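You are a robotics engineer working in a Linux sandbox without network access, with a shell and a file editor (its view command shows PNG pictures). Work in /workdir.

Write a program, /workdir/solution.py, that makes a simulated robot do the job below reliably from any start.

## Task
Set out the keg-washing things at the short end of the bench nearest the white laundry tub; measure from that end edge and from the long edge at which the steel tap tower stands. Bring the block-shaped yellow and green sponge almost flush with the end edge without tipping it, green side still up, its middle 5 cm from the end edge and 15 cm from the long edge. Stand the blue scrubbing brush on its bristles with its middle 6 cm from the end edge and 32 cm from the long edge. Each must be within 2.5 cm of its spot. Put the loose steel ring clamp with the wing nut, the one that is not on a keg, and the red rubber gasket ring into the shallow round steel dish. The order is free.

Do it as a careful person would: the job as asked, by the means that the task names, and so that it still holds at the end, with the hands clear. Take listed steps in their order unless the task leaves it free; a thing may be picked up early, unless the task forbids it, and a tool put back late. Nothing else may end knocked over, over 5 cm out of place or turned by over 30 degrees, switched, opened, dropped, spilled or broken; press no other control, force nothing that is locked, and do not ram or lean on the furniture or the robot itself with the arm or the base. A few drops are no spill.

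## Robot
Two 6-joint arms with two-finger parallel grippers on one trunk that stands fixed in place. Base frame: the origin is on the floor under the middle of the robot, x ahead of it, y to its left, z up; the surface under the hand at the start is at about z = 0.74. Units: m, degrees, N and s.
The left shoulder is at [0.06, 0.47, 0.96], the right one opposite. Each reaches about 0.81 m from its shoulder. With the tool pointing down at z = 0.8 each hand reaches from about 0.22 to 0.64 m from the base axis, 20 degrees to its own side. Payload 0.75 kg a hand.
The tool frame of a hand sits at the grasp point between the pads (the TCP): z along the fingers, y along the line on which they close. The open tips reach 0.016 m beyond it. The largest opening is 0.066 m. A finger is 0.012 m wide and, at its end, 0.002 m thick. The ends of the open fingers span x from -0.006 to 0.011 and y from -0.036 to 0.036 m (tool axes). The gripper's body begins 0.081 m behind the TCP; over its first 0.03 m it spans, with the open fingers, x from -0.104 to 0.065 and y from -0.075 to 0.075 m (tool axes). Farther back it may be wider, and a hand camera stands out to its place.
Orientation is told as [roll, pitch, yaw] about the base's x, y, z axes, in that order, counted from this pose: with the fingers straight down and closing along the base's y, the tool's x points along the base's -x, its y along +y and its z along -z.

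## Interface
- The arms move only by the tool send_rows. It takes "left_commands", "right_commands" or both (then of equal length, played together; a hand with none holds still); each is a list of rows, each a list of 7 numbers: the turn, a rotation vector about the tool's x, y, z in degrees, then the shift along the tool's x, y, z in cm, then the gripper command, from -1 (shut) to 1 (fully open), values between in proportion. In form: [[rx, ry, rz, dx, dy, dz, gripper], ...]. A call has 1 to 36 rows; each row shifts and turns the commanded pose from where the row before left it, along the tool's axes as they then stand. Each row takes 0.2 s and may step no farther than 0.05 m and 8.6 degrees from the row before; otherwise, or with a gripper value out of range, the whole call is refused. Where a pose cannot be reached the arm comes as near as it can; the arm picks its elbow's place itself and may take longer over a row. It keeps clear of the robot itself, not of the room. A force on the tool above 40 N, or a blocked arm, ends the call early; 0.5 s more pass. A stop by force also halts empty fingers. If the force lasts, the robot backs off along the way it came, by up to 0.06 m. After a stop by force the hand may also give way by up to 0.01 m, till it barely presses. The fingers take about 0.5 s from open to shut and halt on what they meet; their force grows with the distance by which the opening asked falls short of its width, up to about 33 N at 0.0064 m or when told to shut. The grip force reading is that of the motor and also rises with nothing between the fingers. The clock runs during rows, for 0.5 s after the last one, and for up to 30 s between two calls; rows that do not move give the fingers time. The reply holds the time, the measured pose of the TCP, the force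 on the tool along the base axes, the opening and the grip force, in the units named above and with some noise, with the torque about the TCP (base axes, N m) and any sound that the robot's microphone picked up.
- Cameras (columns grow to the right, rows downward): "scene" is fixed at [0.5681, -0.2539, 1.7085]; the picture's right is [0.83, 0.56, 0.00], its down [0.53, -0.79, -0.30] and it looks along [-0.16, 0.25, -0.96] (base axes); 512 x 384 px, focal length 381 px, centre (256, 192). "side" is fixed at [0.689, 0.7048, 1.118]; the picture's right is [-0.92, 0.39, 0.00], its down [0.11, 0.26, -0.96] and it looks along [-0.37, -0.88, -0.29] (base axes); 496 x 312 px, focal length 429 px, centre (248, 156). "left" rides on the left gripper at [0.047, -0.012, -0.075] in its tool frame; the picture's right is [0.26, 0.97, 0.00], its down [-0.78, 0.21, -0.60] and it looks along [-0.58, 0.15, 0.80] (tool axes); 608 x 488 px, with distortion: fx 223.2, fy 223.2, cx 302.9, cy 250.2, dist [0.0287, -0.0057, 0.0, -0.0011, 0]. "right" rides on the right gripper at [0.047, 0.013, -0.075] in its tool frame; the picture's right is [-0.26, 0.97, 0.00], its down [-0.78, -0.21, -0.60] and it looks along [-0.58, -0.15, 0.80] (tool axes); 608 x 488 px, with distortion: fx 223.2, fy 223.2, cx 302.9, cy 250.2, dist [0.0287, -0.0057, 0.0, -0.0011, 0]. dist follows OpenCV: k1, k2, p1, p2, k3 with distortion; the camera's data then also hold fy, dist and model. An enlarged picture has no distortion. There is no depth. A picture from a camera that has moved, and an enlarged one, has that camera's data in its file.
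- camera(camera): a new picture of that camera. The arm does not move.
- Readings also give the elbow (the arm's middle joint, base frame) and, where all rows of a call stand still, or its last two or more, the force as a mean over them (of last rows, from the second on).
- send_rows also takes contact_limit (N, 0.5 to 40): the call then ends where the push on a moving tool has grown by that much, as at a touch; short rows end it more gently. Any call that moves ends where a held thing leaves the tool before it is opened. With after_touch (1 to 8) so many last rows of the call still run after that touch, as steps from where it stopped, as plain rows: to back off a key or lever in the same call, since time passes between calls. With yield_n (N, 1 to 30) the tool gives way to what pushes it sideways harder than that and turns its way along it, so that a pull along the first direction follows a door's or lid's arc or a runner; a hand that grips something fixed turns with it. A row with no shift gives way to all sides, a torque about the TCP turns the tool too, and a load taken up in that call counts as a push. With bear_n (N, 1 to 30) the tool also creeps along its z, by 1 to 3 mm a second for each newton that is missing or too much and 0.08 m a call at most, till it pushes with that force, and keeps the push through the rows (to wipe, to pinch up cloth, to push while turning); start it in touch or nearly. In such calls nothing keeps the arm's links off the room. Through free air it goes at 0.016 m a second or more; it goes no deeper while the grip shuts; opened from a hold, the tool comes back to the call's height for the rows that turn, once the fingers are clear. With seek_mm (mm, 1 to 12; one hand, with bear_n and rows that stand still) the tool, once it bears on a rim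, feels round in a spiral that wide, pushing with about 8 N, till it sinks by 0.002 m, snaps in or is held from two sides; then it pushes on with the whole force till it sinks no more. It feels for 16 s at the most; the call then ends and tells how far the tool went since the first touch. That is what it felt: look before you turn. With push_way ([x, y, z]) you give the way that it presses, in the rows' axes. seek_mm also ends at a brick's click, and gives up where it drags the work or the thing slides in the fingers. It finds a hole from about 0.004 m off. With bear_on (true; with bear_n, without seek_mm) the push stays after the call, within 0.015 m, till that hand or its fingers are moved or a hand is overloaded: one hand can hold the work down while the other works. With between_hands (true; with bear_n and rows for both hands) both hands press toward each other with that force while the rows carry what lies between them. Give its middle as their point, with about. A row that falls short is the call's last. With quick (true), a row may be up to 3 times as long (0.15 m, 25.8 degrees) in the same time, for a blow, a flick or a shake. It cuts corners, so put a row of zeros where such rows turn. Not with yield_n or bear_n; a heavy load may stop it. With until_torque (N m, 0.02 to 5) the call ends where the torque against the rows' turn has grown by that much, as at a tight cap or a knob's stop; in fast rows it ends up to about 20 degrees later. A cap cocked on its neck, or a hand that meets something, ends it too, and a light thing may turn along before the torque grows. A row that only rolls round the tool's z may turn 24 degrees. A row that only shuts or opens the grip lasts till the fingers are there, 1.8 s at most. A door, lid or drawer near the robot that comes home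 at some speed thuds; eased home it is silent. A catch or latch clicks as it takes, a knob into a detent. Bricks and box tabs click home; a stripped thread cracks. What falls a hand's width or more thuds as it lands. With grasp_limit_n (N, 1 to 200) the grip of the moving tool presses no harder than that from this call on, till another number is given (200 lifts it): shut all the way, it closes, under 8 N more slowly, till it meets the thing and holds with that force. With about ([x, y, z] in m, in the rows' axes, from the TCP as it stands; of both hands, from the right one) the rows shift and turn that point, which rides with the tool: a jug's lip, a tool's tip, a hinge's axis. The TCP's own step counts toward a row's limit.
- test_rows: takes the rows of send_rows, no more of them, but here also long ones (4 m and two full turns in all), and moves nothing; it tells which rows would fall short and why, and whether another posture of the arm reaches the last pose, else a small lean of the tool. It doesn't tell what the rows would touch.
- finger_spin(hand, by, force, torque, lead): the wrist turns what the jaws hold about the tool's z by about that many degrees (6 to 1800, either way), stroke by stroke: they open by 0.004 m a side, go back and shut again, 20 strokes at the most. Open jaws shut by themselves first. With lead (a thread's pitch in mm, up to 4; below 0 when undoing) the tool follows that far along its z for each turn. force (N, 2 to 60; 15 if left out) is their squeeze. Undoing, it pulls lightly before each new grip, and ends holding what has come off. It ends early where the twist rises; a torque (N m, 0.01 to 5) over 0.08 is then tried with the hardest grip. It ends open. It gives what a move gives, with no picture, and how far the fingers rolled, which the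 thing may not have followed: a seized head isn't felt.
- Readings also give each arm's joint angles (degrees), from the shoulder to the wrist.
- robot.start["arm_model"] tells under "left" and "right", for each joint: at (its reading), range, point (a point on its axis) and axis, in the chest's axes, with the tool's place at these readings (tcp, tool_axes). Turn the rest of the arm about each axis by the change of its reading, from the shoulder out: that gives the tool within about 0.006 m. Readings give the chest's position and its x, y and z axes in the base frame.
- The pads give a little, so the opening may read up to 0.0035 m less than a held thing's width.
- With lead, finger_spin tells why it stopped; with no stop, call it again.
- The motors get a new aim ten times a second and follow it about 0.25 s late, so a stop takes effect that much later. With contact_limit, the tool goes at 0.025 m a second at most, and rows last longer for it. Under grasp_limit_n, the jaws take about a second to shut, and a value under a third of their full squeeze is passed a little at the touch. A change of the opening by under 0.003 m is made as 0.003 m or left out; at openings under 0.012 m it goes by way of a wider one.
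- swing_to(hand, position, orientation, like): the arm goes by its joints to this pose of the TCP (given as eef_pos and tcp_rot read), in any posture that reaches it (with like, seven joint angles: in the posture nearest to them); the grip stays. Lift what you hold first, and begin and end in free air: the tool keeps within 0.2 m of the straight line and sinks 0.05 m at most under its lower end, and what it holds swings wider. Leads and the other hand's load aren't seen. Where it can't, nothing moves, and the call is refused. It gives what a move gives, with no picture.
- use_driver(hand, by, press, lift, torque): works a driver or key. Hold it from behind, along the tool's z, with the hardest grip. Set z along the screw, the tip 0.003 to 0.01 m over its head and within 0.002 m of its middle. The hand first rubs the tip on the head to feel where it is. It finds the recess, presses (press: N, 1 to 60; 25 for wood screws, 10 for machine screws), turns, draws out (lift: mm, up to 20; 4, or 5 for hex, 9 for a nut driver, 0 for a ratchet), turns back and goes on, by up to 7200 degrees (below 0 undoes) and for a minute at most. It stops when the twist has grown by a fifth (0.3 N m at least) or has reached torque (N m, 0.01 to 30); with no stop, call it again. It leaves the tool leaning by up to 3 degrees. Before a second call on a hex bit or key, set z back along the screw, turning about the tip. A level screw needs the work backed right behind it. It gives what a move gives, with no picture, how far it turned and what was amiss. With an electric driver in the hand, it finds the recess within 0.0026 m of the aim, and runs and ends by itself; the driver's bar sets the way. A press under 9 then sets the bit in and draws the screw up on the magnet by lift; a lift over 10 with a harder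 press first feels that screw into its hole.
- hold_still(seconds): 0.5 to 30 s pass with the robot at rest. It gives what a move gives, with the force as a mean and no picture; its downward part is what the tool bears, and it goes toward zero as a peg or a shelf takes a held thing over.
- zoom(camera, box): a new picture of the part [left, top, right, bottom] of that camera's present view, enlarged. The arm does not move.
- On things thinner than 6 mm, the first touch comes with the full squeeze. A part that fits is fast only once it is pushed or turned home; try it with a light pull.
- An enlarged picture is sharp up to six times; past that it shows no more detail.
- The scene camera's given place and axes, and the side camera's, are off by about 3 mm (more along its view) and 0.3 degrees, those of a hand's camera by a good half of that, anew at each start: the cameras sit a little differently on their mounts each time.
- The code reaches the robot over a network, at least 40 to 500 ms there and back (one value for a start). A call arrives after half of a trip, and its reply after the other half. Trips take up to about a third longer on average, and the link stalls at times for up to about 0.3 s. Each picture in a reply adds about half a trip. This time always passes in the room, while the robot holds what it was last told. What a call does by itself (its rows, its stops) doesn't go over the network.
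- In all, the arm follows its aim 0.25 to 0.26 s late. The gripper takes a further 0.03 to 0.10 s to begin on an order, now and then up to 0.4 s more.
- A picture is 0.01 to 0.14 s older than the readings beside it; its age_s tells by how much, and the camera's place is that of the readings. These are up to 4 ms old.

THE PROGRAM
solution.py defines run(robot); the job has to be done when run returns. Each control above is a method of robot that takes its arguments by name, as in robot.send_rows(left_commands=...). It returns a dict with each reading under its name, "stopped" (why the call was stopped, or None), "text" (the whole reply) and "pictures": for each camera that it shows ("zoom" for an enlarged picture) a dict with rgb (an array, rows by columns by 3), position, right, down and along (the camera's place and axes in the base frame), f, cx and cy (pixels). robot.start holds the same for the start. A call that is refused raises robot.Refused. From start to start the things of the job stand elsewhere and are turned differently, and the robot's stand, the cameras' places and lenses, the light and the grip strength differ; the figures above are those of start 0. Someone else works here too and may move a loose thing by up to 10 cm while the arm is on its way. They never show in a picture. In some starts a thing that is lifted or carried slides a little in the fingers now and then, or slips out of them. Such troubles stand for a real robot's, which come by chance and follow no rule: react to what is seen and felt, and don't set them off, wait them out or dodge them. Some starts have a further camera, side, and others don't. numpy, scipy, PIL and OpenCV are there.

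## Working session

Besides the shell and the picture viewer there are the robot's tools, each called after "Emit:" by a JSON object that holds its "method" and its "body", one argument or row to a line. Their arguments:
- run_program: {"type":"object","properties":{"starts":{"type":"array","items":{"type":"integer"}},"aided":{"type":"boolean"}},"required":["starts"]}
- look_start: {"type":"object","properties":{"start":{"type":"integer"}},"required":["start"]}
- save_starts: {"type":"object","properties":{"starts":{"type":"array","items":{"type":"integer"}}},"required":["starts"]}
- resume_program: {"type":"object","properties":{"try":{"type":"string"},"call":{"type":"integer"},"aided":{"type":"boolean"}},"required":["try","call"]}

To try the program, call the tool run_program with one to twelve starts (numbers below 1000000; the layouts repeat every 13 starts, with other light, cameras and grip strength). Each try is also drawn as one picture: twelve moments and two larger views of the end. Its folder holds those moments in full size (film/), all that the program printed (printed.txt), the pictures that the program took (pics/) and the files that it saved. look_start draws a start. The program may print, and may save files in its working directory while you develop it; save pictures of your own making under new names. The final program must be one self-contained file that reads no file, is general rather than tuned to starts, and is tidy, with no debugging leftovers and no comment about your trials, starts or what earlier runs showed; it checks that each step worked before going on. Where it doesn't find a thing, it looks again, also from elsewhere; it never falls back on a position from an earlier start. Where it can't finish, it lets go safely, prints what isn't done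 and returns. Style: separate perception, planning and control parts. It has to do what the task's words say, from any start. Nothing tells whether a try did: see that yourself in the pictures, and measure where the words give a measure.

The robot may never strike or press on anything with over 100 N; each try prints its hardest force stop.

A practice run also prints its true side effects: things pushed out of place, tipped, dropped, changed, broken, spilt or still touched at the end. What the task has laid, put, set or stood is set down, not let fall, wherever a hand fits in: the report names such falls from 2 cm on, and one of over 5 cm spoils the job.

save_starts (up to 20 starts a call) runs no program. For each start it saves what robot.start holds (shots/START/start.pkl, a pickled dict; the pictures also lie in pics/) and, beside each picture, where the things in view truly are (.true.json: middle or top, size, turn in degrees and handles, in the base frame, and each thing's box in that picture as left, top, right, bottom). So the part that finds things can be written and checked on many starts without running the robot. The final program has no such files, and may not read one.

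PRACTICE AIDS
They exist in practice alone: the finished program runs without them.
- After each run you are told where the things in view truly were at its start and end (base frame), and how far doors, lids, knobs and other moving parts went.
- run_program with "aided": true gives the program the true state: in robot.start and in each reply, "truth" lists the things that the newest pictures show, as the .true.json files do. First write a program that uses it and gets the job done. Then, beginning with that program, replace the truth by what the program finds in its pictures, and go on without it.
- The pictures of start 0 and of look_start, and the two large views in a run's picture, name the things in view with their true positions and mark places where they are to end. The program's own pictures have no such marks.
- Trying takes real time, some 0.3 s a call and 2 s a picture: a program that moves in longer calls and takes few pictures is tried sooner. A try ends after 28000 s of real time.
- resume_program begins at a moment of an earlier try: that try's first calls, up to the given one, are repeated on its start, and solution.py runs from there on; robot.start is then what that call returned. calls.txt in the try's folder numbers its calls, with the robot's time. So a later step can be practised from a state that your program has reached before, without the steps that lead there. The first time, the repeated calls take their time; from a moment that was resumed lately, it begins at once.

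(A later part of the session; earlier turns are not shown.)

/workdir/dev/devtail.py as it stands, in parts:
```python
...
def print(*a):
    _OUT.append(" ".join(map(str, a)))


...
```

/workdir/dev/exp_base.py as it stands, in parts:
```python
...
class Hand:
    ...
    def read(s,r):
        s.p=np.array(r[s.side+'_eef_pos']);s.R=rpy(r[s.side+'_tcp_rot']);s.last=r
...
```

```bash
cd /workdir && sed -n 420,900p solution.py
```

```text
    """The error of a hand camera that best explains its picture of a thing, as (match, turn, offset).

    An outline can catch on the wrong edges, so the fit is tried from two guesses and on two borders.
    """
    _, shown = spot_near(view, kind, thing, radius)
    fits = []
    for roughness, greyness in product((0.02, 0.003), (0.12, 0.16)):
        settled = copy(view)
        settled.greyness = greyness
        turn, offset = settle_camera(settled, pivot, [(kind, thing, shown)], roughness)
        fits.append((agreement(settled, kind, thing.xy, thing.yaw), turn, offset))
    return max(fits, key=lambda fit: fit[0])


def find_corner(view):
    """The two straight edges at which the lit wood ends toward the robot and toward the tub."""
    grid = Grid((0.1, -0.5), (0.95, 0.7), 0.002)
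    points = grid.at(0)
    wood = cv2.morphologyEx((view.evidence("wood", points) > 0).astype(np.uint8), cv2.MORPH_OPEN,
                            np.ones((7, 7), np.uint8))
    patches, labels = cv2.connectedComponents(wood)
    middle = (np.abs(grid.xy - (0.5, -0.05)) < 0.2).all(axis=-1)
    if patches < 2:
        return None
    top = labels == 1 + np.argmax(np.bincount(labels[middle], minlength=patches)[1:])
    top = cv2.dilate(top.astype(np.uint8), np.ones((21, 21), np.uint8)) > 0
    light, seen = view.sample(view.light, points), view.sample(view.seen, points) > 0.99
    steps = []
    for axis, inward in ((0, 1), (1, -1)):
        step = np.roll(light, -inward, axis) - np.roll(light, inward, axis)
        valid = top & np.roll(seen, 2, axis) & np.roll(seen, -2, axis) & (step > 0.08)
        valid &= np.roll(light, -4 * inward, axis) > view.wood[0] - 0.55
        steps.append((grid.xy[valid], np.minimum(step[valid], 0.35)))
    best = None
    bins = np.arange(-1, 1.2, 0.001)
    for yaw in np.arange(-20, 20.01, 0.25):
        lines = []
        for axis, (xy, weight) in enumerate(steps):
            votes = np.histogram(xy @ turn2(yaw)[:, axis], bins, weights=weight)[0]
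            votes = np.convolve(votes, [1, 2, 3, 4, 3, 2, 1], "same") / 8
            lines.append((votes.max(), bins[votes.argmax()] + 0.0005))
        strength, offsets = np.transpose(lines)
        if best is None or strength.sum() > best[0].sum():
            best = strength, Corner(turn2(yaw) @ offsets, float(yaw))
    strength, corner = best
    return corner if strength.min() > 10 and wood_ends_at(view, corner) else None


def wood_ends_at(view, corner):
    """Whether there is little wood to be seen just beyond both edges."""
    strip = np.array(list(product(np.linspace(0.02, 0.3, 40), np.linspace(-0.05, -0.015, 6))))
    for measures in (strip, strip[:, ::-1]):
        evidence = view.evidence("wood", np.array([[above(corner.place(*m), 0) for m in measures]]))
        if evidence.sum() > 0:
            return False
    return True


def find_keg(view):
    """The keg's axis, from the steel hoop at its foot and, where it shows, the one at its top."""
    grid = Grid((0.1, -0.9), (0.95, 0.2), 0.003)
    patch = Grid.around((0, 0), KEG_RADIUS + 0.03, grid.cell).xy
    radius = np.linalg.norm(patch, axis=-1) - KEG_RADIUS
    hoop, beyond = (radius > -0.008) & (radius < 0), (radius > 0.004) & (radius < 0.016)
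    kernel = (hoop / hoop.sum() - beyond / beyond.sum()).astype(np.float32) / 2
    scores = sum(cv2.filter2D(view.evidence("steel", grid.at(z)), -1, kernel, borderType=cv2.BORDER_CONSTANT)
                 for z in (0.01, KEG_HEIGHT - 0.01) if BENCH_Z + z < view.origin[2] - 0.2)
    match, xy = peak(grid, np.where(grid.xy[..., 0] > PLATFORM_FRONT + KEG_RADIUS + 0.04, scores, -1))
    return Thing(xy, match=match)


def look_into(view, dish):
    """The brightness at points all over the dish's floor, unknown where it is red."""
    grid = Grid.around(dish.xy, 0.054, 0.002)
    points = grid.at(0.015)
    red = cv2.dilate(view.mask("red").astype(np.uint8), np.ones((3, 3), np.uint8))
    look = np.where(view.sample(red, points) < 0.5, view.sample(view.light, points), np.nan)
    return look[np.linalg.norm(grid.xy - dish.xy, axis=-1) < 0.0535]


def share_changed(before, after):
    change = (after - before)[np.isfinite(after - before)]
    return float(np.mean(np.abs(change) > 0.25)) if len(change) else 0.0


class Bench:
    """What is known of the bench: its corner, the keg, and where the things of the job are."""

    AREA = Grid((PLATFORM_FRONT + 0.02, -0.55), (0.85, 0.5), 0.002)

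    def __init__(self):
        self.kinds = known_kinds()
        self.corner = None
        self.things = {}
        self.last_seen = {}
        self.in_dish = set()
        self.dish_now = {}             # the look of the dish's floor, by viewpoint
        self.dish_without_clamp = {}

    def forget_loose_things(self):
        self.things = {name: thing for name, thing in self.things.items() if name == "keg"}
        self.dish_now = {}

    def missing(self):
        unseen = [name for name in ("keg", *self.kinds) if name not in self.things and name not in self.in_dish]
        return unseen + ["corner"] * (self.corner is None)

    def anchor(self, view, pivot):
        """Correct a hand camera by the known things that it shows, and tell how far to doubt it."""
        sights = []
        for name, kind in self.kinds.items():
            if name in self.things and name not in self.in_dish:
                shown = find_thing(view, kind, Grid.around(self.things[name].xy, kind.shape.reach + 0.09, 0.002))
                if shown.match >= LEAST_MATCH:
                    sights.append((kind, self.things[name], shown.xy))
        if sights:
            settle_camera(view, pivot, sights, roughness=0.003)
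        return (0.02, 0.008, 0.004)[min(len(sights), 2)]

    def take_in(self, viewpoint, view, doubt):
        """Look in a picture for whatever is not known yet."""
        if self.corner is None and view.axes[2] @ UP < -0.5:
            self.corner = find_corner(view)
        if "keg" not in self.things:
            self._note("keg", find_keg(view), LEAST_KEG_MATCH, doubt)
        free = self._away_from("keg", KEG_RADIUS + 0.025)
        if self.corner:
            free &= (self.corner.measure(self.AREA.xy) > 0).all(axis=-1)
        if "dish" not in self.things and self._search("dish", view, free, doubt):
            self.dish_now[viewpoint] = look_into(view, self.things["dish"])
        for name in ("gasket", "clamp", "brush", "sponge"):
            if name not in self.things:
                self._search(name, view, free & self._away_from("dish", 0.095) if name == "clamp" else free, doubt)
        self._check_dish()

    def _away_from(self, name, radius):
        if name not in self.things:
            return np.ones(self.AREA.xy.shape[:2], bool)
        return np.linalg.norm(self.AREA.xy - self.things[name].xy, axis=-1) > radius

    def _search(self, name, view, allowed, doubt):
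        """What shows far from where the thing last was may be a look-alike, and has to match all the better."""
        thing = find_thing(view, self.kinds[name], self.AREA, allowed)
        far = np.linalg.norm(thing.xy - self.last_seen.get(name, thing.xy)) > 0.13
        return self._note(name, thing, SURE_MATCH if far else LEAST_MATCH, doubt)

    def _note(self, name, thing, least_match, doubt):
        if thing.match >= least_match:
            self.things[name], self.last_seen[name] = replace(thing, doubt=doubt), thing.xy
        return name in self.things

    def _check_dish(self):
        """The gasket shows in the dish by its red, and the clamp by what it has changed there.

        Steel on steel has no outline. A gasket that was seen in the dish stays there when it is covered.
        """
        if "gasket" in self.things and "dish" in self.things:
            inside = np.linalg.norm(self.things["gasket"].xy - self.things["dish"].xy) < 0.055
            (self.in_dish.add if inside else self.in_dish.discard)("gasket")
        elif any(np.isnan(now).mean() > 0.04 for now in self.dish_now.values()):
            self.in_dish.add("gasket")
        if "clamp" in self.things:
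            self.in_dish.discard("clamp")
            self.dish_without_clamp.update(self.dish_now)
        elif any(share_changed(self.dish_without_clamp.get(viewpoint, now), now) > 0.15
                 for viewpoint, now in self.dish_now.items()):
            self.in_dish.add("clamp")


# --------------------------------------------------------------------------------------------------
# Planning. A pose is [x, y, z, yaw, lean, roll]: the fingers close across the yaw direction, their
# tips lean forward along it, and roll turns the hand about it.
# --------------------------------------------------------------------------------------------------

PARK = {"left": np.array([0.24, 0.47, 1.05, 0, 0, 0]), "right": np.array([0.15, -0.17, 1.05, 0, 0, 0])}
LOOKOUTS = [("right", (0.22, -0.14, 1.1, -15, 12, 0)), ("left", (0.27, 0.24, 1.02, 0, 5, 0)),
            ("left", (0.4, 0.1, 1.02, -20, 20, 0)), ("right", (0.42, -0.06, 1.02, 0, 15, 0))]
THING_HEIGHT = {"sponge": 0.032, "brush": 0.084, "clamp": 0.019, "gasket": 0.005, "dish": 0.04}
SPONGE_HALF = np.array([0.048, 0.0325])
HANDLE_Z = 0.073
DISH_FLOOR = 0.004
FINGER_TAPER = 22.0
LIFT = 0.018
DETOURS = (0.0, 0.04, -0.04, 0.08, -0.08)
# Balls that cover the links: the share of the way from the elbow, and the radius.
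FOREARM = np.array([(0, 0.052), (0.1, 0.051), (0.2, 0.046), (0.32, 0.041), (0.45, 0.034), (0.6, 0.03), (0.74, 0.038),
                    (0.87, 0.036), (1, 0.036)])
UPPER_ARM = np.array([(0.12, 0.05), (0.25, 0.05), (0.4, 0.05), (0.55, 0.05)])


@dataclass
class Block:
    """An upright, rounded box that the robot keeps clear of."""
    xy: np.ndarray
    top: float
    half: tuple = (0.0, 0.0)
    rounding: float = 0.0
    yaw: float = 0.0
    margin: float = 0.003
    comfort: float = 0.012   # the gap from which on it no longer matters
    weight: float = 1.0

    def level_distance(self, xy):
        excess = np.abs((xy - self.xy) @ turn2(self.yaw)) - self.half
        return np.linalg.norm(np.maximum(excess, 0), axis=-1) + np.minimum(excess.max(axis=-1), 0) - self.rounding

    def distance(self, points):
        level, over = self.level_distance(points[..., :2]), points[..., 2] - BENCH_Z - self.top
        outside = np.hypot(np.maximum(level, 0), np.maximum(over, 0))
        return outside + np.minimum(np.maximum(level, over), 0) - self.margin


@dataclass
class DishWall:
    xy: np.ndarray
    comfort: float = 0.014
    weight: float = 1.0

    def distance(self, points):
        radius, z = np.linalg.norm(points[..., :2] - self.xy, axis=-1), points[..., 2] - BENCH_Z
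        z_wall = np.clip(z, 0, 0.038)
        return np.hypot(np.minimum(radius - 0.065 - 0.24 * z_wall, 0), z - z_wall) + 0.006


def blocks_of(name, thing):
    def at(u, v=0.0):
        return thing.xy + turn2(thing.yaw) @ (u, v)

    margin = 0.003 + thing.doubt
    if name == "keg":
        return [Block(thing.xy, top, rounding=radius, margin=margin + 0.014, comfort=0.03, weight=2.0)
                for top, radius in ((KEG_HEIGHT, KEG_RADIUS), (KEG_HEIGHT + 0.17, 0.055))]
    parts = {"sponge": [(at(0), 0.032, SPONGE_HALF - 0.008, 0.008)],
             "brush": [(at(0.01), 0.04, (0.055, 0.008), 0.02), (at(-0.06), 0.04, (0, 0), 0.021),
                       (at(0.007), 0.084, (0.055, 0), 0.013)],
             "clamp": [(at(0), 0.017, (0, 0), 0.0385), (at(0.046, 0.016), 0.019, (0.006, 0.028), 0.005),
                       (at(-0.046), 0.017, (0, 0), 0.009)],
             "gasket": [(at(0), 0.005, (0, 0), 0.0315)],
             "dish": [(at(0), 0.04, (0, 0), 0.076)]}[name]
    return [Block(*part, yaw=thing.yaw, margin=margin) for part in parts]


def obstacles(things, without=()):
    platform = Block(np.zeros(2), 0.093, half=(PLATFORM_FRONT, 0.61), margin=0.004)
    return [platform] + [b for name, t in things.items() if name not in without for b in blocks_of(name, t)]


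def balls_of(name, thing):
    """Balls (x, y, z, radius) that stand for a thing while it is carried."""
    def ring(radius):
        return [(*(radius * heading(a)), 0.006, 0.006) for a in range(0, 360, 30)]

    local = {"gasket": ring(0.026),
             "clamp": ring(0.033) + [(-0.047, 0, 0.008, 0.008), (0.05, -0.012, 0.008, 0.008),
                                     (0.05, 0.015, 0.008, 0.008), (0.046, 0.04, 0.009, 0.009)],
             "brush": [(u, v, 0.012, 0.012) for u in np.linspace(-0.045, 0.07, 6) for v in (-0.017, 0.017)]
             + [(-0.07, 0, 0.012, 0.012)]}[name]
    return np.array([(*above(thing.xy + turn2(thing.yaw) @ (u, v), z), r) for u, v, z, r in local])


def tool_axes(poses):
    poses = np.asarray(poses, float)
    angles = np.stack([poses[..., 3], poses[..., 5], -poses[..., 4]], -1)
    turns = Rotation.from_euler("ZXY", angles.reshape(-1, 3), degrees=True).as_matrix()
    return turns.reshape(poses.shape[:-1] + (3, 3)) @ TOOL_DOWN


def facing(side, yaw):
    """The same yaw, counted so that the wrist need not pass its end stop."""
    middle = -45.0 if side == "left" else 45.0
    return middle + wrap(yaw - middle)


def pose_at_tips(xy, z, yaw, lean, roll=0.0):
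    """The pose that has the lowest point of the shut fingertips at xy and this height."""
    axes = tool_axes([0, 0, 0, yaw, lean, roll])
    return np.array([*(above(xy, z + 0.003 * abs(axes[2, 0])) - TIP_BEYOND_TCP * axes[:, 2]), yaw, lean, roll])


def shifted(pose, offset):
    return np.concatenate([pose[:3] + offset, pose[3:]])


def raised(pose, by):
    return shifted(pose, by * UP)


def at_height(pose, z):
    return raised(pose, z - pose[2])


def backed_off(pose, by):
    return shifted(pose, -by * tool_axes(pose)[:, 2])


def hand_balls(opening):
    balls = [(0.052, 0, -0.08, 0.02), (-0.055, 0, -0.12, 0.024), (-0.088, 0, -0.118, 0.032),
             (0, 0, -0.125, 0.04), (0, 0, -0.165, 0.04)]
    balls += [(x, y, -0.086, 0.022) for x in (-0.01, 0.01) for y in (-0.056, -0.028, 0, 0.028, 0.056)]
    for z in (0.012, 0.004, -0.005, -0.015, -0.027, -0.04, -0.056):
        share = min((TIP_BEYOND_TCP - z) / 0.062, 1)
        half_width, thickness = 0.006 + 0.027 * share, 0.002 + 0.024 * share
        radius = thickness / 2 + 0.002
        balls += [(sx * (half_width - 0.75 * radius), sy * (opening / 2 + 0.6 * thickness), z, radius)
                  for sx in (-1, 1) for sy in (-1, 1)]
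    return np.array(balls)


def in_hand(balls, pose):
    return np.column_stack([(balls[:, :3] - pose[:3]) @ tool_axes(pose), balls[:, 3]])


def densify(poses, step=0.02, turn=6.0):
    dense = [poses[0]]
    for a, b in zip(poses, poses[1:]):
        parts = np.ceil(max(np.linalg.norm((b - a)[:3]) / step, np.linalg.norm((b - a)[3:]) / turn, 1))
        dense.extend(np.linspace(a, b, int(parts) + 1)[1:])
    return np.array(dense)


def nearest_on(way, position):
    return int(np.argmin(np.linalg.norm(way[:, :3] - position, axis=1)))


def soft_limit(value, easy, hard):
    """0 up to the easy value, rising to 4 at the hard one, and endless beyond it."""
    share = np.maximum((value - easy) / (hard - easy), 0)
    return np.where(share > 1, np.inf, 4 * share ** 2)


class Arm:
    """The reach and the bulk of one arm, from the robot's own model."""

    def __init__(self, side, start):
        model = start["arm_model"][side]
        points = np.array(start["chest position"]) + np.array(model["point"])
        self.side = side
        self.shoulder, elbow, wrist = points[1], points[3], points[5]
        self.upper, self.fore = np.linalg.norm(elbow - self.shoulder), np.linalg.norm(wrist - elbow)
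        self.hand = np.linalg.norm(np.subtract(model["tcp"], model["point"][5]))
        rise = np.degrees(np.arcsin((elbow - self.shoulder)[2] / self.upper))
        if (elbow - self.shoulder)[:2] @ (wrist - self.shoulder)[:2] < 0:
            rise = 180 - rise
        self.lowest_rise = rise + model["at"][1] - model["range"][1][1]

    def posture(self, position, axes):
        """For poses of the TCP: wrist, elbow, the level way outward, and the first three joints' angles.

        These are the shoulder's turn, the upper arm's rise and the angle inside the elbow.
        """
        def angle_in_triangle(a, b, opposite):
            return np.arccos(np.clip((a ** 2 + b ** 2 - opposite ** 2) / (2 * a * b), -1, 1))

        wrist = position - self.hand * axes[..., 2]
        span = wrist - self.shoulder
        length, level = np.linalg.norm(span, axis=-1), np.linalg.norm(span[..., :2], axis=-1)
        outward = span * (1, 1, 0) / level[..., None]
        rise = np.arctan2(span[..., 2], level) + angle_in_triangle(self.upper, length, self.fore)
        elbow = self.shoulder + self.upper * (np.cos(rise)[..., None] * outward + np.sin(rise)[..., None] * UP)
        angles = [np.arctan2(span[..., 1], span[..., 0]), rise, angle_in_triangle(self.upper, self.fore, length)]
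        return wrist, elbow, outward, np.degrees(np.stack(angles, -1))

    def angles(self, position, axes):
        return self.posture(position, axes)[3]

    def turned(self, position, axes, by):
        """Where the TCP gets to when the first three joints turn by these angles."""
        _, elbow, outward, _ = self.posture(position, axes)
        across = np.cross(outward, UP)
        for pivot, axis, angle in ((elbow, across, by[2]), (self.shoulder, across, by[1]), (self.shoulder, UP, by[0])):
            turn = from_rotvec(angle * axis)
            position, axes = pivot + turn @ (position - pivot), turn @ axes
        return position, axes

    def strain(self, poses, opening, around, held=None):
        """How awkward each pose is for the joints and how near to obstacles; endless if it can't be."""
        poses = np.atleast_2d(poses)
        axes = tool_axes(poses)
        wrist, elbow, outward, angles = self.posture(poses[:, :3], axes)
        length = np.linalg.norm(wrist - self.shoulder, axis=1)
        forearm = (wrist - elbow) / np.linalg.norm(wrist - elbow, axis=1, keepdims=True)
        hinge = np.cross(forearm, axes[..., 2])
        hinge /= np.linalg.norm(hinge, axis=1, keepdims=True) + 1e-9

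        def angle(a, b):
            return np.degrees(np.arccos(np.clip((a * b).sum(axis=1), -1, 1)))

        full = self.upper + self.fore
        bend = angle(forearm, axes[..., 2])
        cost = (3 * soft_limit(length, full - 0.075, full - 0.015) + soft_limit(bend, 110, 123)
                + soft_limit(bend, 30, 12) + soft_limit(angle(hinge, np.cross(UP, outward)), 50, 120)
                + soft_limit(angle(hinge, axes[..., 1]), 135, 165)
                + soft_limit(angles[:, 1] - self.lowest_rise, 6, 1.5))

        able = np.isfinite(cost)
        balls = hand_balls(opening) if held is None else np.vstack([hand_balls(opening), held])
        elbow, wrist = elbow[able, None], wrist[able, None]
        centres = np.concatenate([poses[able, None, :3] + balls[:, :3] @ axes[able].transpose(0, 2, 1),
                                  elbow + FOREARM[:, :1] * (wrist - elbow),
                                  elbow + UPPER_ARM[:, :1] * (self.shoulder - elbow)], axis=1)
        radii = np.concatenate([balls[:, 3], FOREARM[:, 1], UPPER_ARM[:, 1]])
        for thing in around:
            gap = (thing.distance(centres) - radii).min(axis=1)
            cost[able] += thing.weight * soft_limit(gap, thing.comfort, 0.0)
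        return cost

    def way_strain(self, poses, opening, around, held=None):
        return float(self.strain(densify(poses), opening, around, held).max())

    def free_way(self, start, end, opening, around):
        """Waypoints after start, up to end, for an empty hand well above the bench."""
        sign = 1 if self.side == "left" else -1
        middle = (start + end) / 2
        over, lifted = (at_height(pose, max(start[2], end[2])) for pose in (end, start))
        vias = [[], [raised(middle, 0.05)], [over], [lifted]]
        for x, y, z in ((0.3, 0.12 * sign, 1.0), (0.28, 0.02 * sign, 1.0), (0.4, 0.1 * sign, 1.05)):
            vias += [[np.concatenate([(x, y, z), pose[3:]])] for pose in (middle, start, end)]
        grace = 0 if np.isfinite(self.strain(start, opening, around)[0]) else 3   # steps to get out of a bad pose
        costs = [self.strain([*densify([start, *via, end])[grace:], end], opening, around).max() + 0.05 * k
                 for k, via in enumerate(vias)]
        best = int(np.argmin(costs))
        return vias[best] + [end] if np.isfinite(costs[best]) else None


@dataclass
class Move:
    """One handling of one thing: come in, take hold or touch, go along the route, and leave."""
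    name: str
    arm: Arm
    opening: float
    way_in: list           # from the parking pose to the first look
    hover: np.ndarray      # the last look, just clear of the thing
    begin: np.ndarray
    route: list            # from just after begin to just before end
    end: np.ndarray
    leave: list            # from just after end till clear of the thing
    way_out: list          # from there back to the parking pose
    to_dish: list = None   # for a ring: to a look at the dish, where way_in then starts
    cost: float = 0.0


def look_pose(hover):
    return raised(backed_off(hover, 0.04), 0.03)


def complete_move(name, arm, opening, hover, begin, route, end, leave, around):
    """Add the ways in and out, if there are any."""
    way_in = arm.free_way(PARK[arm.side], look_pose(hover), opening, around)
    way_out = arm.free_way(look_pose(leave[-1]), PARK[arm.side], opening, around)
    if way_in and way_out:
        return Move(name, arm, opening, way_in, hover, begin, route, end, leave, [look_pose(leave[-1])] + way_out)
    return None


def stand_strain(arm, poses, rise, opening, around, held=None):
    """The strain at working poses, at the hover above each, and at the look from there."""
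    poses = np.array(poses)
    hovers = poses + np.array([0, 0, rise, 0, 0, 0])
    looks = np.array([look_pose(h) for h in hovers])
    return np.max([arm.strain(p, opening, around, held) for p in (poses, hovers, looks)], axis=0)


def carry_route(arm, begin, end, end_rise, opening, around, held):
    """A clear way for a carried thing, from just above begin to above end, that is low for as long as it can be."""
    lift, last = raised(begin, LIFT), raised(end, end_rise)
    across = turn2(90) @ (end - begin)[:2] / (np.linalg.norm((end - begin)[:2]) + 1e-6)
    options = []
    for rise, share, aside in product((LIFT, 0.035, 0.055, 0.1), np.linspace(0, 0.75, 7), DETOURS):
        first = raised(begin, rise)
        top = at_height(last, max(first[2], last[2]))
        via = at_height(shifted(first + share * (top - first), (*(aside * across), 0)), first[2])
        route = [lift, first, via, at_height(via, top[2]), top, last]
        options.append((20 * rise + 8 * abs(aside) + 0.75 - share, route))
    best = (np.inf, None)
    for cost, route in sorted(options, key=lambda o: o[0]):
        if cost < best[0]:
            best = min(best, (cost + arm.way_strain(route, opening, around, held), route), key=lambda o: o[0])
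    route = best[1]
    return route and [a for a, b in zip(route, route[1:]) if np.linalg.norm((a - b)[:3]) > 0.003] + [last]
```

```bash
cd /workdir && sed -n 900,1230p solution.py
```

```text
@dataclass
class Ring:
    wall: float       # the radius at which it is gripped
    angles: tuple     # where on its wall the fingers may go
    opening: float
    held_at: float    # the height of the hold
    middle: tuple     # the centre of the smallest circle around it
    slack: float      # how far that may be from the middle of the dish


RINGS = {"gasket": Ring(0.026, tuple(range(0, 360, 15)), 0.036, 0.003, (0, 0), 0.016),
         "clamp": Ring(0.033, (*range(-150, -39, 10), *range(60, 151, 10)), 0.04, 0.012, (0.007, 0.012), 0.005)}
RING_RELEASE = 0.022
RING_LEANS = (0, 10, 20, 26, 32, 38, 44, 50)
OVER_DISH = 0.06   # above the pose in which a ring is let go: clear of the rim
IN_DISH = 0.026    # and well below the rim


def ring_picks(name, ring, arm, around):
    """Poses with one finger in the ring's hole and one outside, and their costs."""
    spec, picks = RINGS[name], []
    for angle, side, lean in product(spec.angles, (-90, 90), RING_LEANS):
        yaw = ring.yaw + angle + side
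        ahead = spec.held_at * np.tan(np.radians(lean))
        tips = ring.xy + spec.wall * heading(ring.yaw + angle) + ahead * heading(yaw)
        picks.append(pose_at_tips(tips, 0.0, facing(arm.side, yaw), lean))
    picks = np.array(picks)
    costs = stand_strain(arm, picks, 0.035, spec.opening, around)
    return picks, costs + (picks[:, 4] / 36) ** 2 + np.abs(picks[:, 3] - facing(arm.side, 0)) / 400


def ring_place(name, ring, pick, dish, arm, around):
    """The best pose in which to let a ring go in the dish, and its cost.

    The ring may be held aslant, so long as its middle has only a little way left to settle.
    """
    spec = RINGS[name]
    centre, middle = ((above(xy, 0) - pick[:3]) @ tool_axes(pick)
                      for xy in (ring.xy, ring.xy + turn2(ring.yaw) @ spec.middle))
    tips = [(x, y, TIP_BEYOND_TCP, 0) for x in (-0.005, 0.005) for y in (-RING_RELEASE / 2, RING_RELEASE / 2)]
    balls = np.vstack([in_hand(balls_of(name, ring), pick), tips])
    outward = bearing(dish.xy - arm.shoulder[:2])
    poses = np.array([(0, 0, 0, facing(arm.side, outward + aside), lean, roll)
                      for aside, lean, roll in product(range(-72, 73, 12), RING_LEANS, range(-20, 21, 10))], float)
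    axes = tool_axes(poses)
    lowest = (axes[:, 2] @ balls[:, :3].T - balls[:, 3]).min(axis=1)
    poses[:, :2] = dish.xy - axes[:, :2] @ middle
    poses[:, 2] = BENCH_Z + DISH_FLOOR - lowest
    settle = axes[:, 2] @ centre - lowest
    asides = [(0, 0)] + [spec.slack * heading(outward + angle) for angle in range(0, 360, 60)]
    shifts = np.array([(*aside, lift, 0, 0, 0) for aside in asides for lift in (0, 0.005)])
    costs = (soft_limit(settle[:, None] + shifts[:, 2], 0.002, 0.015) + np.abs(poses[:, 3:4] - pick[3]) / 150
             + (poses[:, 5:] / 30) ** 2 + 100 * shifts[:, 2] + 0.3 * shifts[:, :2].any(axis=1)).ravel()
    poses = (poses[:, None] + shifts).reshape(-1, 6)[np.isfinite(costs)]
    costs = costs[np.isfinite(costs)]
    strains = arm.strain(poses, RING_RELEASE, around)
    few = np.argsort(costs + strains)[:12]
    costs = costs[few] + stand_strain(arm, poses[few], OVER_DISH, RING_RELEASE, around)
    return poses[few[np.argmin(costs)]], costs.min()


def plan_ring(name, things, arms, tried=()):
    """Take a ring by its wall and lay it in the dish, rather not with the grip of a move already tried."""
    ring, dish, opening = things[name], things["dish"], RINGS[name].opening
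    at_ring = obstacles(things, (name,)) + (blocks_of(name, ring)[1:] if name == "clamp" else [])
    at_dish = obstacles(things, (*RINGS, "dish")) + [DishWall(dish.xy)]
    options = []
    for arm in arms:
        picks, costs = ring_picks(name, ring, arm, at_ring)
        for move in tried:
            costs += 2.0 * (move.arm is arm) * (np.abs(wrap(picks[:, 3] - move.begin[3])) < 12)
        for lean in RING_LEANS:
            alike = np.flatnonzero((picks[:, 4] == lean) & np.isfinite(costs))
            for k in alike[np.argsort(costs[alike])[:4]]:
                place, cost = ring_place(name, ring, picks[k], dish, arm, at_dish)
                options.append((costs[k] + cost, arm, picks[k], place))
    around = obstacles(things)
    for cost, arm, pick, place in sorted((o for o in options if np.isfinite(o[0])), key=lambda o: o[0]):
        held = in_hand(balls_of(name, ring), pick)
        route = carry_route(arm, pick, place, OVER_DISH, 0.012, obstacles(things, (name,)), held)
        move = route and complete_move(name, arm, opening, raised(pick, 0.035), pick,
                                       [*route, raised(place, IN_DISH)], place, [raised(place, OVER_DISH)], around)
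        from_dish = move and arm.free_way(move.way_out[0], move.way_in[-1], opening, around)
        if from_dish:
            return replace(move, to_dish=move.way_out[-2::-1], way_in=from_dish, cost=cost)
    return None


def plan_brush(things, arms, target):
    """Take the brush by the middle of its handle and stand it on the target."""
    brush, opening = things["brush"], 0.06
    around = obstacles(things, ("brush",))
    swing = wrap(target.yaw - brush.yaw, 180.0)
    options = []
    for arm in arms:
        grips = list(product((0.006, -0.008, 0.02), (0, 180), range(-15, 51, 5), range(-30, 31, 5)))
        picks = np.array([[*above(brush.xy + u * heading(brush.yaw), HANDLE_Z), facing(arm.side, brush.yaw + flip),
                           lean, roll] for u, flip, lean, roll in grips])
        places = np.array([[*above(target.xy + u * heading(brush.yaw + swing), HANDLE_Z), pick[3] + swing,
                            *pick[4:]] for (u, *_), pick in zip(grips, picks)])
        costs = (stand_strain(arm, picks, 0.04, opening, around) + stand_strain(arm, places, 0.04, opening, around)
                 + (picks[:, 4] / 35) ** 2 + (picks[:, 5] / 14) ** 2
                 + np.array([60 * abs(g[0] - 0.006) for g in grips]))
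        options += [(costs[k], arm, picks[k], places[k]) for k in np.argsort(costs)[:12] if np.isfinite(costs[k])]
    for cost, arm, pick, place in sorted(options, key=lambda o: o[0]):
        held = in_hand(balls_of("brush", brush), pick)
        if not np.isfinite(arm.strain(place, opening, around, held)[0]):
            continue
        route = carry_route(arm, pick, place, LIFT, 0.026, around, held)
        move = route and complete_move("brush", arm, opening, raised(pick, 0.04), pick, route, place,
                                       [raised(place, 0.045)], obstacles(things))
        if move:
            return replace(move, cost=cost)
    return None


PUSH_HEIGHT = 0.009
PUSH_GAP = 0.018
LONG_SIDE = dict(depth=SPONGE_HALF[1], opening=0.052, slant=24.0)
SHORT_SIDE = dict(depth=SPONGE_HALF[0], opening=0.028, slant=10.0)
PUSHES = {0: SHORT_SIDE, 90: LONG_SIDE, 180: SHORT_SIDE, 270: LONG_SIDE}   # by their way in the sponge's axes


def pusher_pose(sponge, way, stance, gap=0.0):
    """Both fingertips low behind the sponge, with their sloping front edges this gap from its side."""
    arm, flip, lean, roll = stance
    slope = max(np.tan(np.radians(FINGER_TAPER - lean)), 0)
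    behind = PUSHES[way]["depth"] + 0.006 + slope * (THING_HEIGHT["sponge"] - PUSH_HEIGHT) + gap
    height = PUSH_HEIGHT + PUSHES[way]["opening"] / 4 * abs(np.sin(np.radians(roll)))
    return pose_at_tips(sponge.xy - behind * heading(sponge.yaw + way), height,
                        facing(arm.side, sponge.yaw + way + flip), -lean if flip else lean, roll)


def can_slide(source, target, corner, around):
    """Whether the sponge stays well on the bench and gets no nearer to anything than it may."""
    rim = np.array(list(product(np.linspace(-1, 1, 5), np.linspace(-1, 1, 4)))) * (SPONGE_HALF - 0.002)
    track = np.linspace(source.xy, target.xy, 16)[:, None] + rim @ turn2(source.yaw).T
    gaps = np.min([b.level_distance(track).min(axis=1) - b.margin for b in around], axis=0)
    inside = np.minimum(corner.measure(source.xy), 0.045) - 0.001
    return gaps.min() >= min(gaps[0] - 0.001, 0.008) and (corner.measure(target.xy) >= inside).all()


def plan_push(source, target, way, things, arms, limit):
    """One straight push of the sponge."""
    around, opening = obstacles(things, ("sponge",)), PUSHES[way]["opening"]
    stances = list(product(arms, (180, 0), range(-25, 56, 10), (0, 10, -10)))
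    costs = np.array([((lean - 18) / 25) ** 2 + (roll / 12) ** 2 + 0.5 * (flip == 0)
                      for _, flip, lean, roll in stances])
    middle = Thing((source.xy + target.xy) / 2, (source.yaw + target.yaw) / 2)
    strains = np.zeros(len(stances))
    for sponge, gap in ((source, PUSH_GAP), (target, 0.0), (middle, 0.0)):
        for arm in arms:
            left = [k for k, s in enumerate(stances) if s[0] is arm and costs[k] + strains[k] < limit]
            if left:
                poses = [pusher_pose(sponge, way, stances[k], gap) for k in left]
                strains[left] = np.maximum(strains[left], stand_strain(arm, poses, 0.04, opening, around))
    costs += strains
    for k in [k for k in np.argsort(costs)[:4] if costs[k] < limit]:
        begin, touch, end, back = (pusher_pose(sponge, way, stances[k], gap) for sponge, gap in
                                   ((source, PUSH_GAP), (source, 0.0), (target, 0.0), (target, PUSH_GAP)))
        arm = stances[k][0]
        if np.isfinite(arm.way_strain([begin, touch, end, back, raised(back, 0.04)], opening, around)):
            move = complete_move("sponge", arm, opening, raised(begin, 0.04), begin, [touch], end,
                                 [back, raised(back, 0.04)], around)
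            if move:
                return replace(move, cost=costs[k])
    return None


def plan_sponge(things, arms, corner, limit):
    """Search for a few straight pushes that bring the sponge to its spot, and give the first."""
    goal = corner.place(*SPOTS["sponge"])
    around = obstacles(things, ("sponge",))

    def slant_to(sponge, xy, way):
        return abs(wrap(bearing(xy - sponge.xy) - sponge.yaw - way)) / PUSHES[way]["slant"]

    def effort(sponge, xy, way):
        return 1 + 4 * np.linalg.norm(xy - sponge.xy) + 0.3 * slant_to(sponge, xy, way) ** 2

    def effort_left(sponge):
        distance = np.linalg.norm(goal - sponge.xy)
        direct = [effort(sponge, goal, way) for way in PUSHES if slant_to(sponge, goal, way) <= 1]
        return 0.0 if distance < 0.006 else direct[0] if direct else 2.2 + 5 * distance

    def pushes_from(sponge):
        for way, spec in PUSHES.items():
            ends = [sponge.xy + length * heading(sponge.yaw + way + share * spec["slant"])
                    for length in np.arange(0.015, 0.25, 0.015) for share in (-1, -0.5, 0, 0.5, 1)]
            for xy in ends + [goal] * bool(slant_to(sponge, goal, way) <= 1):
                most = 150 * np.linalg.norm(xy - sponge.xy)
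                yield way, Thing(xy, sponge.yaw + np.clip(wrap(corner.yaw - sponge.yaw, 90.0), -most, most))

    queue, reached, order, budget = [], set(), count(), 250

    def branch(sponge, spent, first):
        for way, target in pushes_from(sponge):
            total = spent + effort(sponge, target.xy, way)
            heappush(queue, (total + effort_left(target), next(order), total, sponge, way, target, first))

    branch(things["sponge"], 0.0, None)
    while queue and budget:
        _, _, spent, source, way, target, first = heappop(queue)
        cell = tuple(np.round((target.xy - goal) / 0.012))
        if cell in reached or not can_slide(source, target, corner, around):
            continue
        budget -= 1
        move = plan_push(source, target, way, things, arms, limit)
        if move and effort_left(target) == 0:
            return first or move
        if move:
            reached.add(cell)
            branch(target, spent, first or move)
    return None


# --------------------------------------------------------------------------------------------------
# Control
# --------------------------------------------------------------------------------------------------

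GRIP_WIDTHS = {"gasket": (0.002, 0.016), "clamp": (0.005, 0.02), "brush": (0.014, 0.034)}

USUAL_LAGS = np.array([[-0.2, -0.65, -0.65], [0.2, 1.8, 0.55]])   # of joints 1 to 3: going down, going up
STRETCHED_ELBOW = 132.0   # from this angle on, the joints' friction alone can read as a force stop
SHORT_FALL = 0.036
LIGHT_PUSH = 12.0         # in N, as it reads with the friction


class Setback(Exception):
    """A step did not go as planned."""


class Stopped(Setback):
    """The robot ended a move early."""


class Hand:
    """One arm under feedback.

    Poses are true ones. The readings miss them by a turn and an offset, which the hand's camera
    measures. Each soft joint lags behind its aim, so the aim leads it the way that it has to go.
    """

    def __init__(self, robot, side):
        self.robot, self.side, self.arm = robot, side, Arm(side, robot.start)
        self.turn, self.offset = np.eye(3), np.zeros(3)
        self.opening, self.held_width, self.lags = FULL_OPENING, None, USUAL_LAGS
        self._read(robot.start)
        self._adopt_reading()

    def _read(self, reply):
        self.read_at = np.array(reply[f"{self.side}_eef_pos"], float)
        angles = reply[f"{self.side}_tcp_rot"]
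        self.read_axes = Rotation.from_euler("xyz", angles, degrees=True).as_matrix() @ TOOL_DOWN
        self.width = float(reply[f"{self.side}_width"])
        self.support = float(reply[f"{self.side}_ft_force"][2])

    def _adopt_reading(self):
        self.aim, self.aim_axes = self.read_at.copy(), self.read_axes.copy()
        self.correct(self.turn, self.offset)

    def correct(self, turn, offset):
        """Take the true pose to be off the readings by this much from now on."""
        self.turn, self.offset = turn, offset
        yaw, roll, pitch = Rotation.from_matrix(self.axes @ TOOL_DOWN).as_euler("ZXY", degrees=True)
        self.pose = np.array([*self.position, facing(self.side, yaw), -pitch, roll])

    @property
    def position(self):
        return self.read_at + self.offset

    @property
    def axes(self):
        return self.turn @ self.read_axes

    def _as_read(self, pose):
        return pose[:3] - self.offset, self.turn.T @ tool_axes(pose)

    def _joint_way(self, pose):
        return self.arm.angles(*self._as_read(pose)) - self.arm.angles(self.read_at, self.read_axes)

    def _leads(self, joint_way):
        share = np.clip(0.5 + joint_way / 0.3, 0, 1)
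        return (1 - share) * self.lags[0] + share * self.lags[1]

    def _row(self, turn=(0, 0, 0), shift=(0, 0, 0)):
        return [float(v) for v in (*turn, *(100 * np.array(shift)), 2 * self.opening / FULL_OPENING - 1)]

    def _rows_to(self, position, axes, leads, stride):
        aim, axes = self.arm.turned(position, axes, leads)
        turn, shift = to_rotvec(self.aim_axes.T @ axes), aim - self.aim
        parts = int(np.ceil(max(np.linalg.norm(shift) / stride, np.linalg.norm(turn) / 6, 1)))
        rows = []
        for _ in range(parts):
            rows.append(self._row(turn / parts, self.aim_axes.T @ shift / parts))
            self.aim_axes = self.aim_axes @ from_rotvec(turn / parts)
        self.aim = aim
        return rows

    def _take_up(self, leads):
        """Rows that bring the aim to this lead and leave the hand where it is."""
        return self._rows_to(self.read_at, self.read_axes, leads, 0.02)

    def _rows_along(self, pose, leads, stride=0.012):
        self.pose = np.array(pose)
        return self._rows_to(*self._as_read(pose), leads, stride)

    def _play(self, rows):
        """Send rows, and tell why they ended early, if they did."""
        for first in range(0, len(rows), 36):
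            reply = self.robot.send_rows(**{f"{self.side}_commands": rows[first:first + 36]})
            self._read(reply)
            if reply["stopped"]:
                self._adopt_reading()
                return reply["stopped"].splitlines()[0]
            if "out of reach" in reply["text"]:
                missed_by = np.linalg.norm(self.position - self.pose[:3])
                self._restate_aim(reply)
                return f"the {self.side} arm fell short of its aim" if missed_by > 0.015 else None
        return None

    def _restate_aim(self, reply):
        """A row that falls short shifts the robot's aim by an untold amount, so it is set anew."""
        position, orientation, like = (reply[f"{self.side}_{key}"] for key in ("eef_pos", "tcp_rot", "joint angles"))
        self._adopt_reading()
        with suppress(self.robot.Refused):
            self._read(self.robot.swing_to(hand=self.side, position=position, orientation=orientation, like=like))

    def _send(self, rows, rest=1):
        try:
```

```bash
cd /workdir && sed -n 1230,1560p solution.py
```

```text
        try:
            stop = self._play(rows + [self._row()] * rest)
        except self.robot.Refused as refusal:
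            self._adopt_reading()
            raise Setback(f"a move of the {self.side} arm was refused: {refusal}") from refusal
        if self.held_width and self.width < 0.4 * self.held_width:
            self.held_width = None
            raise Setback(f"the {self.side} hand lost what it held")
        if stop:
            raise Stopped(stop)

    def travel(self, poses):
        """Go through free air in one sweep."""
        rows = []
        for pose in densify([self.pose, *poses], 0.09, 18.0)[1:]:
            rows += self._rows_along(pose, self._leads(self._joint_way(pose) - self._joint_way(self.pose)) / 2, 0.03)
        self._send(rows)

    def step(self, pose):
        """A short, slow move, from which the joints' lags are learnt anew."""
        way = self._joint_way(pose)
        leads = self._leads(way)
        self._send(self._take_up(leads) + self._rows_along(pose, leads))
        lags = self.arm.angles(self.aim, self.aim_axes) - self.arm.angles(self.read_at, self.read_axes)
        learnt = np.where([way < -0.15, way > 0.15], lags, self.lags)
        self.lags = USUAL_LAGS * np.clip(learnt / USUAL_LAGS, 0.3, 2.0)

    def follow(self, poses):
        """Keep closely to a way, piece by piece."""
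        for goal in poses:
            for pose in densify([self.pose, goal], 0.035, 25.0)[1:]:
                self._step_past_friction(pose)
            if np.linalg.norm(self.position - goal[:3]) > 0.005:
                self._step_past_friction(goal)

    def sweep(self, poses):
        """Keep closely to a way without halting on it, unless friction stops the arm."""
        way, rows = densify([self.pose, *poses], 0.04, 25.0), []
        for pose in way[1:]:
            leads = self._leads(self._joint_way(pose) - self._joint_way(self.pose))
            rows += self._rows_along(self.pose, leads, 0.025) + self._rows_along(pose, leads, 0.02)
        try:
            self._send(rows)
        except Stopped:
            if not self._is_stretched():
                raise
            self.follow(way[nearest_on(way, self.position):])

    def _is_stretched(self):
        return self.arm.angles(self.read_at, self.read_axes)[2] >= STRETCHED_ELBOW

    def _step_past_friction(self, pose):
        """A stretched arm that is stopped in the air tries once more."""
        try:
            self.step(pose)
        except Stopped:
            if not self._is_stretched() or pose[2] < BENCH_Z + 0.04:
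                raise
            self.step(pose)

    def sink(self, pose, beyond=0.0):
        """Feel the way straight down to a pose, or so far beyond it.

        Tell how high above the pose something bore the hand, or None if nothing did.
        """
        self.follow([at_height(pose, self.pose[2])])
        leads = self._leads(self._joint_way(pose))
        self._send(self._take_up(leads) + self._rows_along(raised(self.pose, -0.005), leads), rest=2)
        free_support, stalls = self.support, 0
        while self.position[2] > pose[2] - beyond + 0.0015:
            height = self.position[2]
            stride = np.clip(0.4 * (height - pose[2]), 0.003, 0.008)
            self._send(self._rows_along(raised(self.pose, -stride), leads), rest=2)
            stalls = stalls + 1 if height - self.position[2] < 0.4 * stride else 0
            if self.support - max(free_support, 4.0) > (3 if stalls else 9) or stalls > 3:
                self._ease(at_height(pose, self.position[2]), leads)
                return self.position[2] - pose[2]
            if not stalls:
                free_support = self.support
        self.pose = np.array(pose)
        return None

    def _ease(self, touch, leads):
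        """Stay in touch, but take back the aim until the hand pushes only lightly."""
        for lift in (-0.001, 0.0005, 0.002):
            self._send(self._rows_along(raised(touch, lift), leads))
            if self.support < LIGHT_PUSH:
                return

    def grip(self, name):
        self.opening = 0.0
        self._send([], rest=4)
        low, high = GRIP_WIDTHS[name]
        if not low <= self.width <= high:
            raise Setback("the fingers did not get a proper hold")
        self.held_width = self.width

    def release(self, opening):
        self.opening, self.held_width = opening, None
        self._send([], rest=4)

    def park(self, way):
        self.correct(np.eye(3), np.zeros(3))
        self.travel(way)

    def view(self):
        view = View(self.robot.camera(camera=self.side)["pictures"][self.side])
        view.shift(self.read_at, self.turn, self.offset)
        view.hide_fingers(self.position, self.axes, self.width)
        return view

    def sight(self, kind, thing, radius):
        """Look at a thing whose place is known and learn from it where the hand truly is.

        Tell whether the thing was there.
        """
        match, turn, offset = camera_error(self.view(), self.position, kind, thing, radius)
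        if match < LEAST_MATCH:
            return False
        self.correct(turn @ self.turn, self.offset + offset)
        return True


class Handling:
    """Carries out one planned move, and brings the hand back safely whatever happens."""

    def __init__(self, hand, move, bench):
        self.hand, self.move, self.things, self.kinds = hand, move, bench.things, bench.kinds

    def perform(self):
        try:
            self.hand.opening = self.move.opening
            {"sponge": self.push, "brush": self.stand}.get(self.move.name, self.lay_in_dish)()
            self.hand.follow(self.move.leave)
            self.hand.park(self.move.way_out)
        except Setback as setback:
            print(f"{self.move.name}: {setback}")
            self.put_back()
            withdraw(self.hand, self.things)

    def sight(self, name, radius):
        if not self.hand.sight(self.kinds[name], self.things[name], radius + self.things[name].doubt):
            raise Setback(f"the {name} is not where it was")

    def touch_down(self, pose, highest):
        height = self.hand.sink(pose, beyond=0.025)
        if height is None or height > highest:
            raise Setback("the hand did not touch down at the height that it should")

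    def reach_down(self, pose, highest, beyond=0.0):
        height = self.hand.sink(pose, beyond)
        if height is not None and height > highest:
            raise Setback("the hand met something on the way down")

    def approach(self):
        self.hand.travel(self.move.way_in)
        self.sight(self.move.name, 0.04)
        self.hand.follow([self.move.hover])
        self.sight(self.move.name, 0.014)

    def carry(self, route):
        """Go piece by piece while low, and without halting where a slip would be a long fall."""
        low = list(takewhile(lambda pose: pose[2] < self.move.begin[2] + SHORT_FALL, route))
        self.hand.follow(low)
        if len(low) < len(route):
            self.hand.sweep(route[len(low):])

    def check_dish_below(self):
        name, hand, dish = self.move.name, self.hand, self.things["dish"]
        view = hand.view()
        for ball in in_hand(balls_of(name, self.things[name]), self.move.begin):
            view.hide_ball(hand.position + hand.axes @ ball[:3], ball[3] + 0.005)
        score, shown = spot_near(view, self.kinds["dish"], dish, 0.1)
        if score < 0.05 or np.linalg.norm(shown - dish.xy) > 0.02:
            raise Setback("the dish is not where it was")

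    def lay_in_dish(self):
        """The dish is sighted first, while the hand is empty and the view free."""
        hand, move = self.hand, self.move
        hand.travel(move.to_dish)
        self.sight("dish", 0.04)
        at_dish = hand.turn, hand.offset
        self.approach()
        self.touch_down(move.begin, 0.012)
        hand.grip(move.name)
        self.carry(move.route[:1])
        hand.correct(*at_dish)
        self.carry(move.route[1:])
        self.check_dish_below()
        self.reach_down(move.end, 0.018, beyond=0.003)
        hand.release(max(RING_RELEASE, hand.width + 0.009))

    def stand(self):
        self.approach()
        self.reach_down(self.move.begin, 0.008)
        self.hand.grip("brush")
        self.carry(self.move.route)
        self.touch_down(self.move.end, 0.02)
        self.hand.release(self.move.opening)

    def push(self):
        self.approach()
        self.reach_down(self.move.begin, 0.008)
        self.hand.follow([*self.move.route, self.move.end])

    def put_back(self):
        """Take what is still held back along its way and set it down where it was."""
        hand, way = self.hand, densify(self.move.route, 0.04, 25.0)
        with suppress(Setback):
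            if hand.held_width:
                hand.sweep(way[nearest_on(way, hand.position)::-1])
        with suppress(Setback):
            if hand.held_width:
                hand.sink(at_height(hand.pose, self.move.begin[2]), beyond=0.025)
        with suppress(Setback):
            if hand.opening == 0 and hand.width > 0.002:
                hand.release(min(hand.width + 0.016, FULL_OPENING))


def withdraw(hand, things):
    """Lift an empty hand clear and take it back to its parking place, straight while the keg's place is unknown."""
    home = PARK[hand.side]
    for _ in range(4):
        with suppress(Setback):
            if hand.position[2] < BENCH_Z + 0.09:
                hand.follow([at_height(hand.pose, BENCH_Z + 0.12)])
            way = "keg" in things and hand.arm.free_way(hand.pose, home, hand.opening, obstacles(things))
            hand.park(way or [home])
            return
    raise Setback(f"the {hand.side} arm cannot get back to its parking place")


def look_out(hand, pose, things):
    """Take an empty hand to a pose and back. Give its view from there, and where the TCP was."""
    hand.opening = FULL_OPENING
    way = hand.arm.free_way(PARK[hand.side], pose, hand.opening, obstacles(things))
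    if way is None:
        return None
    try:
        hand.travel(way)
        return hand.view(), hand.position
    except Setback as setback:
        print(f"looking: {setback}")
        return None
    finally:
        withdraw(hand, things)


# --------------------------------------------------------------------------------------------------
# The job
# --------------------------------------------------------------------------------------------------

MOST_MOVES = {"gasket": 6, "clamp": 6, "brush": 6, "sponge": 12}   # in the order that is tried first
AIMED_TOLERANCE = 0.013
TOLERANCE = 0.02


class Job:
    """Look, do one move, and look again, until a look shows that nothing is left to do."""

    def __init__(self, robot):
        self.robot = robot
        self.bench = Bench()
        self.hands = {side: Hand(robot, side) for side in PARK}
        self.arms = [hand.arm for hand in self.hands.values()]
        self.moves = {name: [] for name in MOST_MOVES}

    def views(self):
        """Pictures of the bench, the cheapest first, as (viewpoint, view, doubt)."""
        for camera, doubt in (("scene", 0.0), ("scene", 0.0), ("side", 0.004)):
            if camera in self.robot.start["pictures"]:
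                yield camera, View(self.robot.camera(camera=camera)["pictures"][camera]), doubt
        for side, pose in LOOKOUTS:
            seen = look_out(self.hands[side], np.array(pose, float), self.bench.things)
            if seen:
                view, pivot = seen
                yield pose, view, self.bench.anchor(view, pivot)

    def survey(self):
        self.bench.forget_loose_things()
        for viewpoint, view, doubt in self.views():
            self.bench.take_in(viewpoint, view, doubt)
            if not self.bench.missing():
                return
        print("not found:", ", ".join(self.bench.missing()))

    def is_done(self, name, tolerance):
        if name in RINGS:
            return name in self.bench.in_dish
        thing, corner = self.bench.things.get(name), self.bench.corner
        return bool(thing and corner) and np.linalg.norm(thing.xy - corner.place(*SPOTS[name])) < tolerance

    def plan(self, name):
        things, corner = self.bench.things, self.bench.corner
        if name not in things or ("dish" not in things if name in RINGS else corner is None):
            return None
        if name == "sponge":
            return plan_sponge(things, self.arms, corner, 6.0) or plan_sponge(things, self.arms, corner, np.inf)
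        if name == "brush":
            return plan_brush(things, self.arms, Thing(corner.place(*SPOTS[name]), corner.yaw))
        return plan_ring(name, things, self.arms, self.moves[name])

    def next_move(self):
        names = [name for name, most in MOST_MOVES.items()
                 if not self.is_done(name, AIMED_TOLERANCE) and len(self.moves[name]) < most]
        return next(filter(None, map(self.plan, names)), None)

    def work(self):
        for hand in self.hands.values():
            withdraw(hand, {})
        self.survey()
        while move := self.next_move():
            self.moves[move.name].append(move)
            Handling(self.hands[move.arm.side], move, self.bench).perform()
            self.survey()

    def report(self):
        left = [name for name in MOST_MOVES if not self.is_done(name, TOLERANCE)]
        print(f"not done: {', '.join(left)}" if left else "all done")


def run(robot):
    job = Job(robot)
    try:
        job.work()
    except Setback as setback:
        print(setback)
    job.report()
```

```bash
cd /workdir && cp solution.py /tmp/final_c.py && python -c "import ast,sys; ast.parse(open('solution.py').read()); import solution; print('ok')"
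```

```text
ok
```

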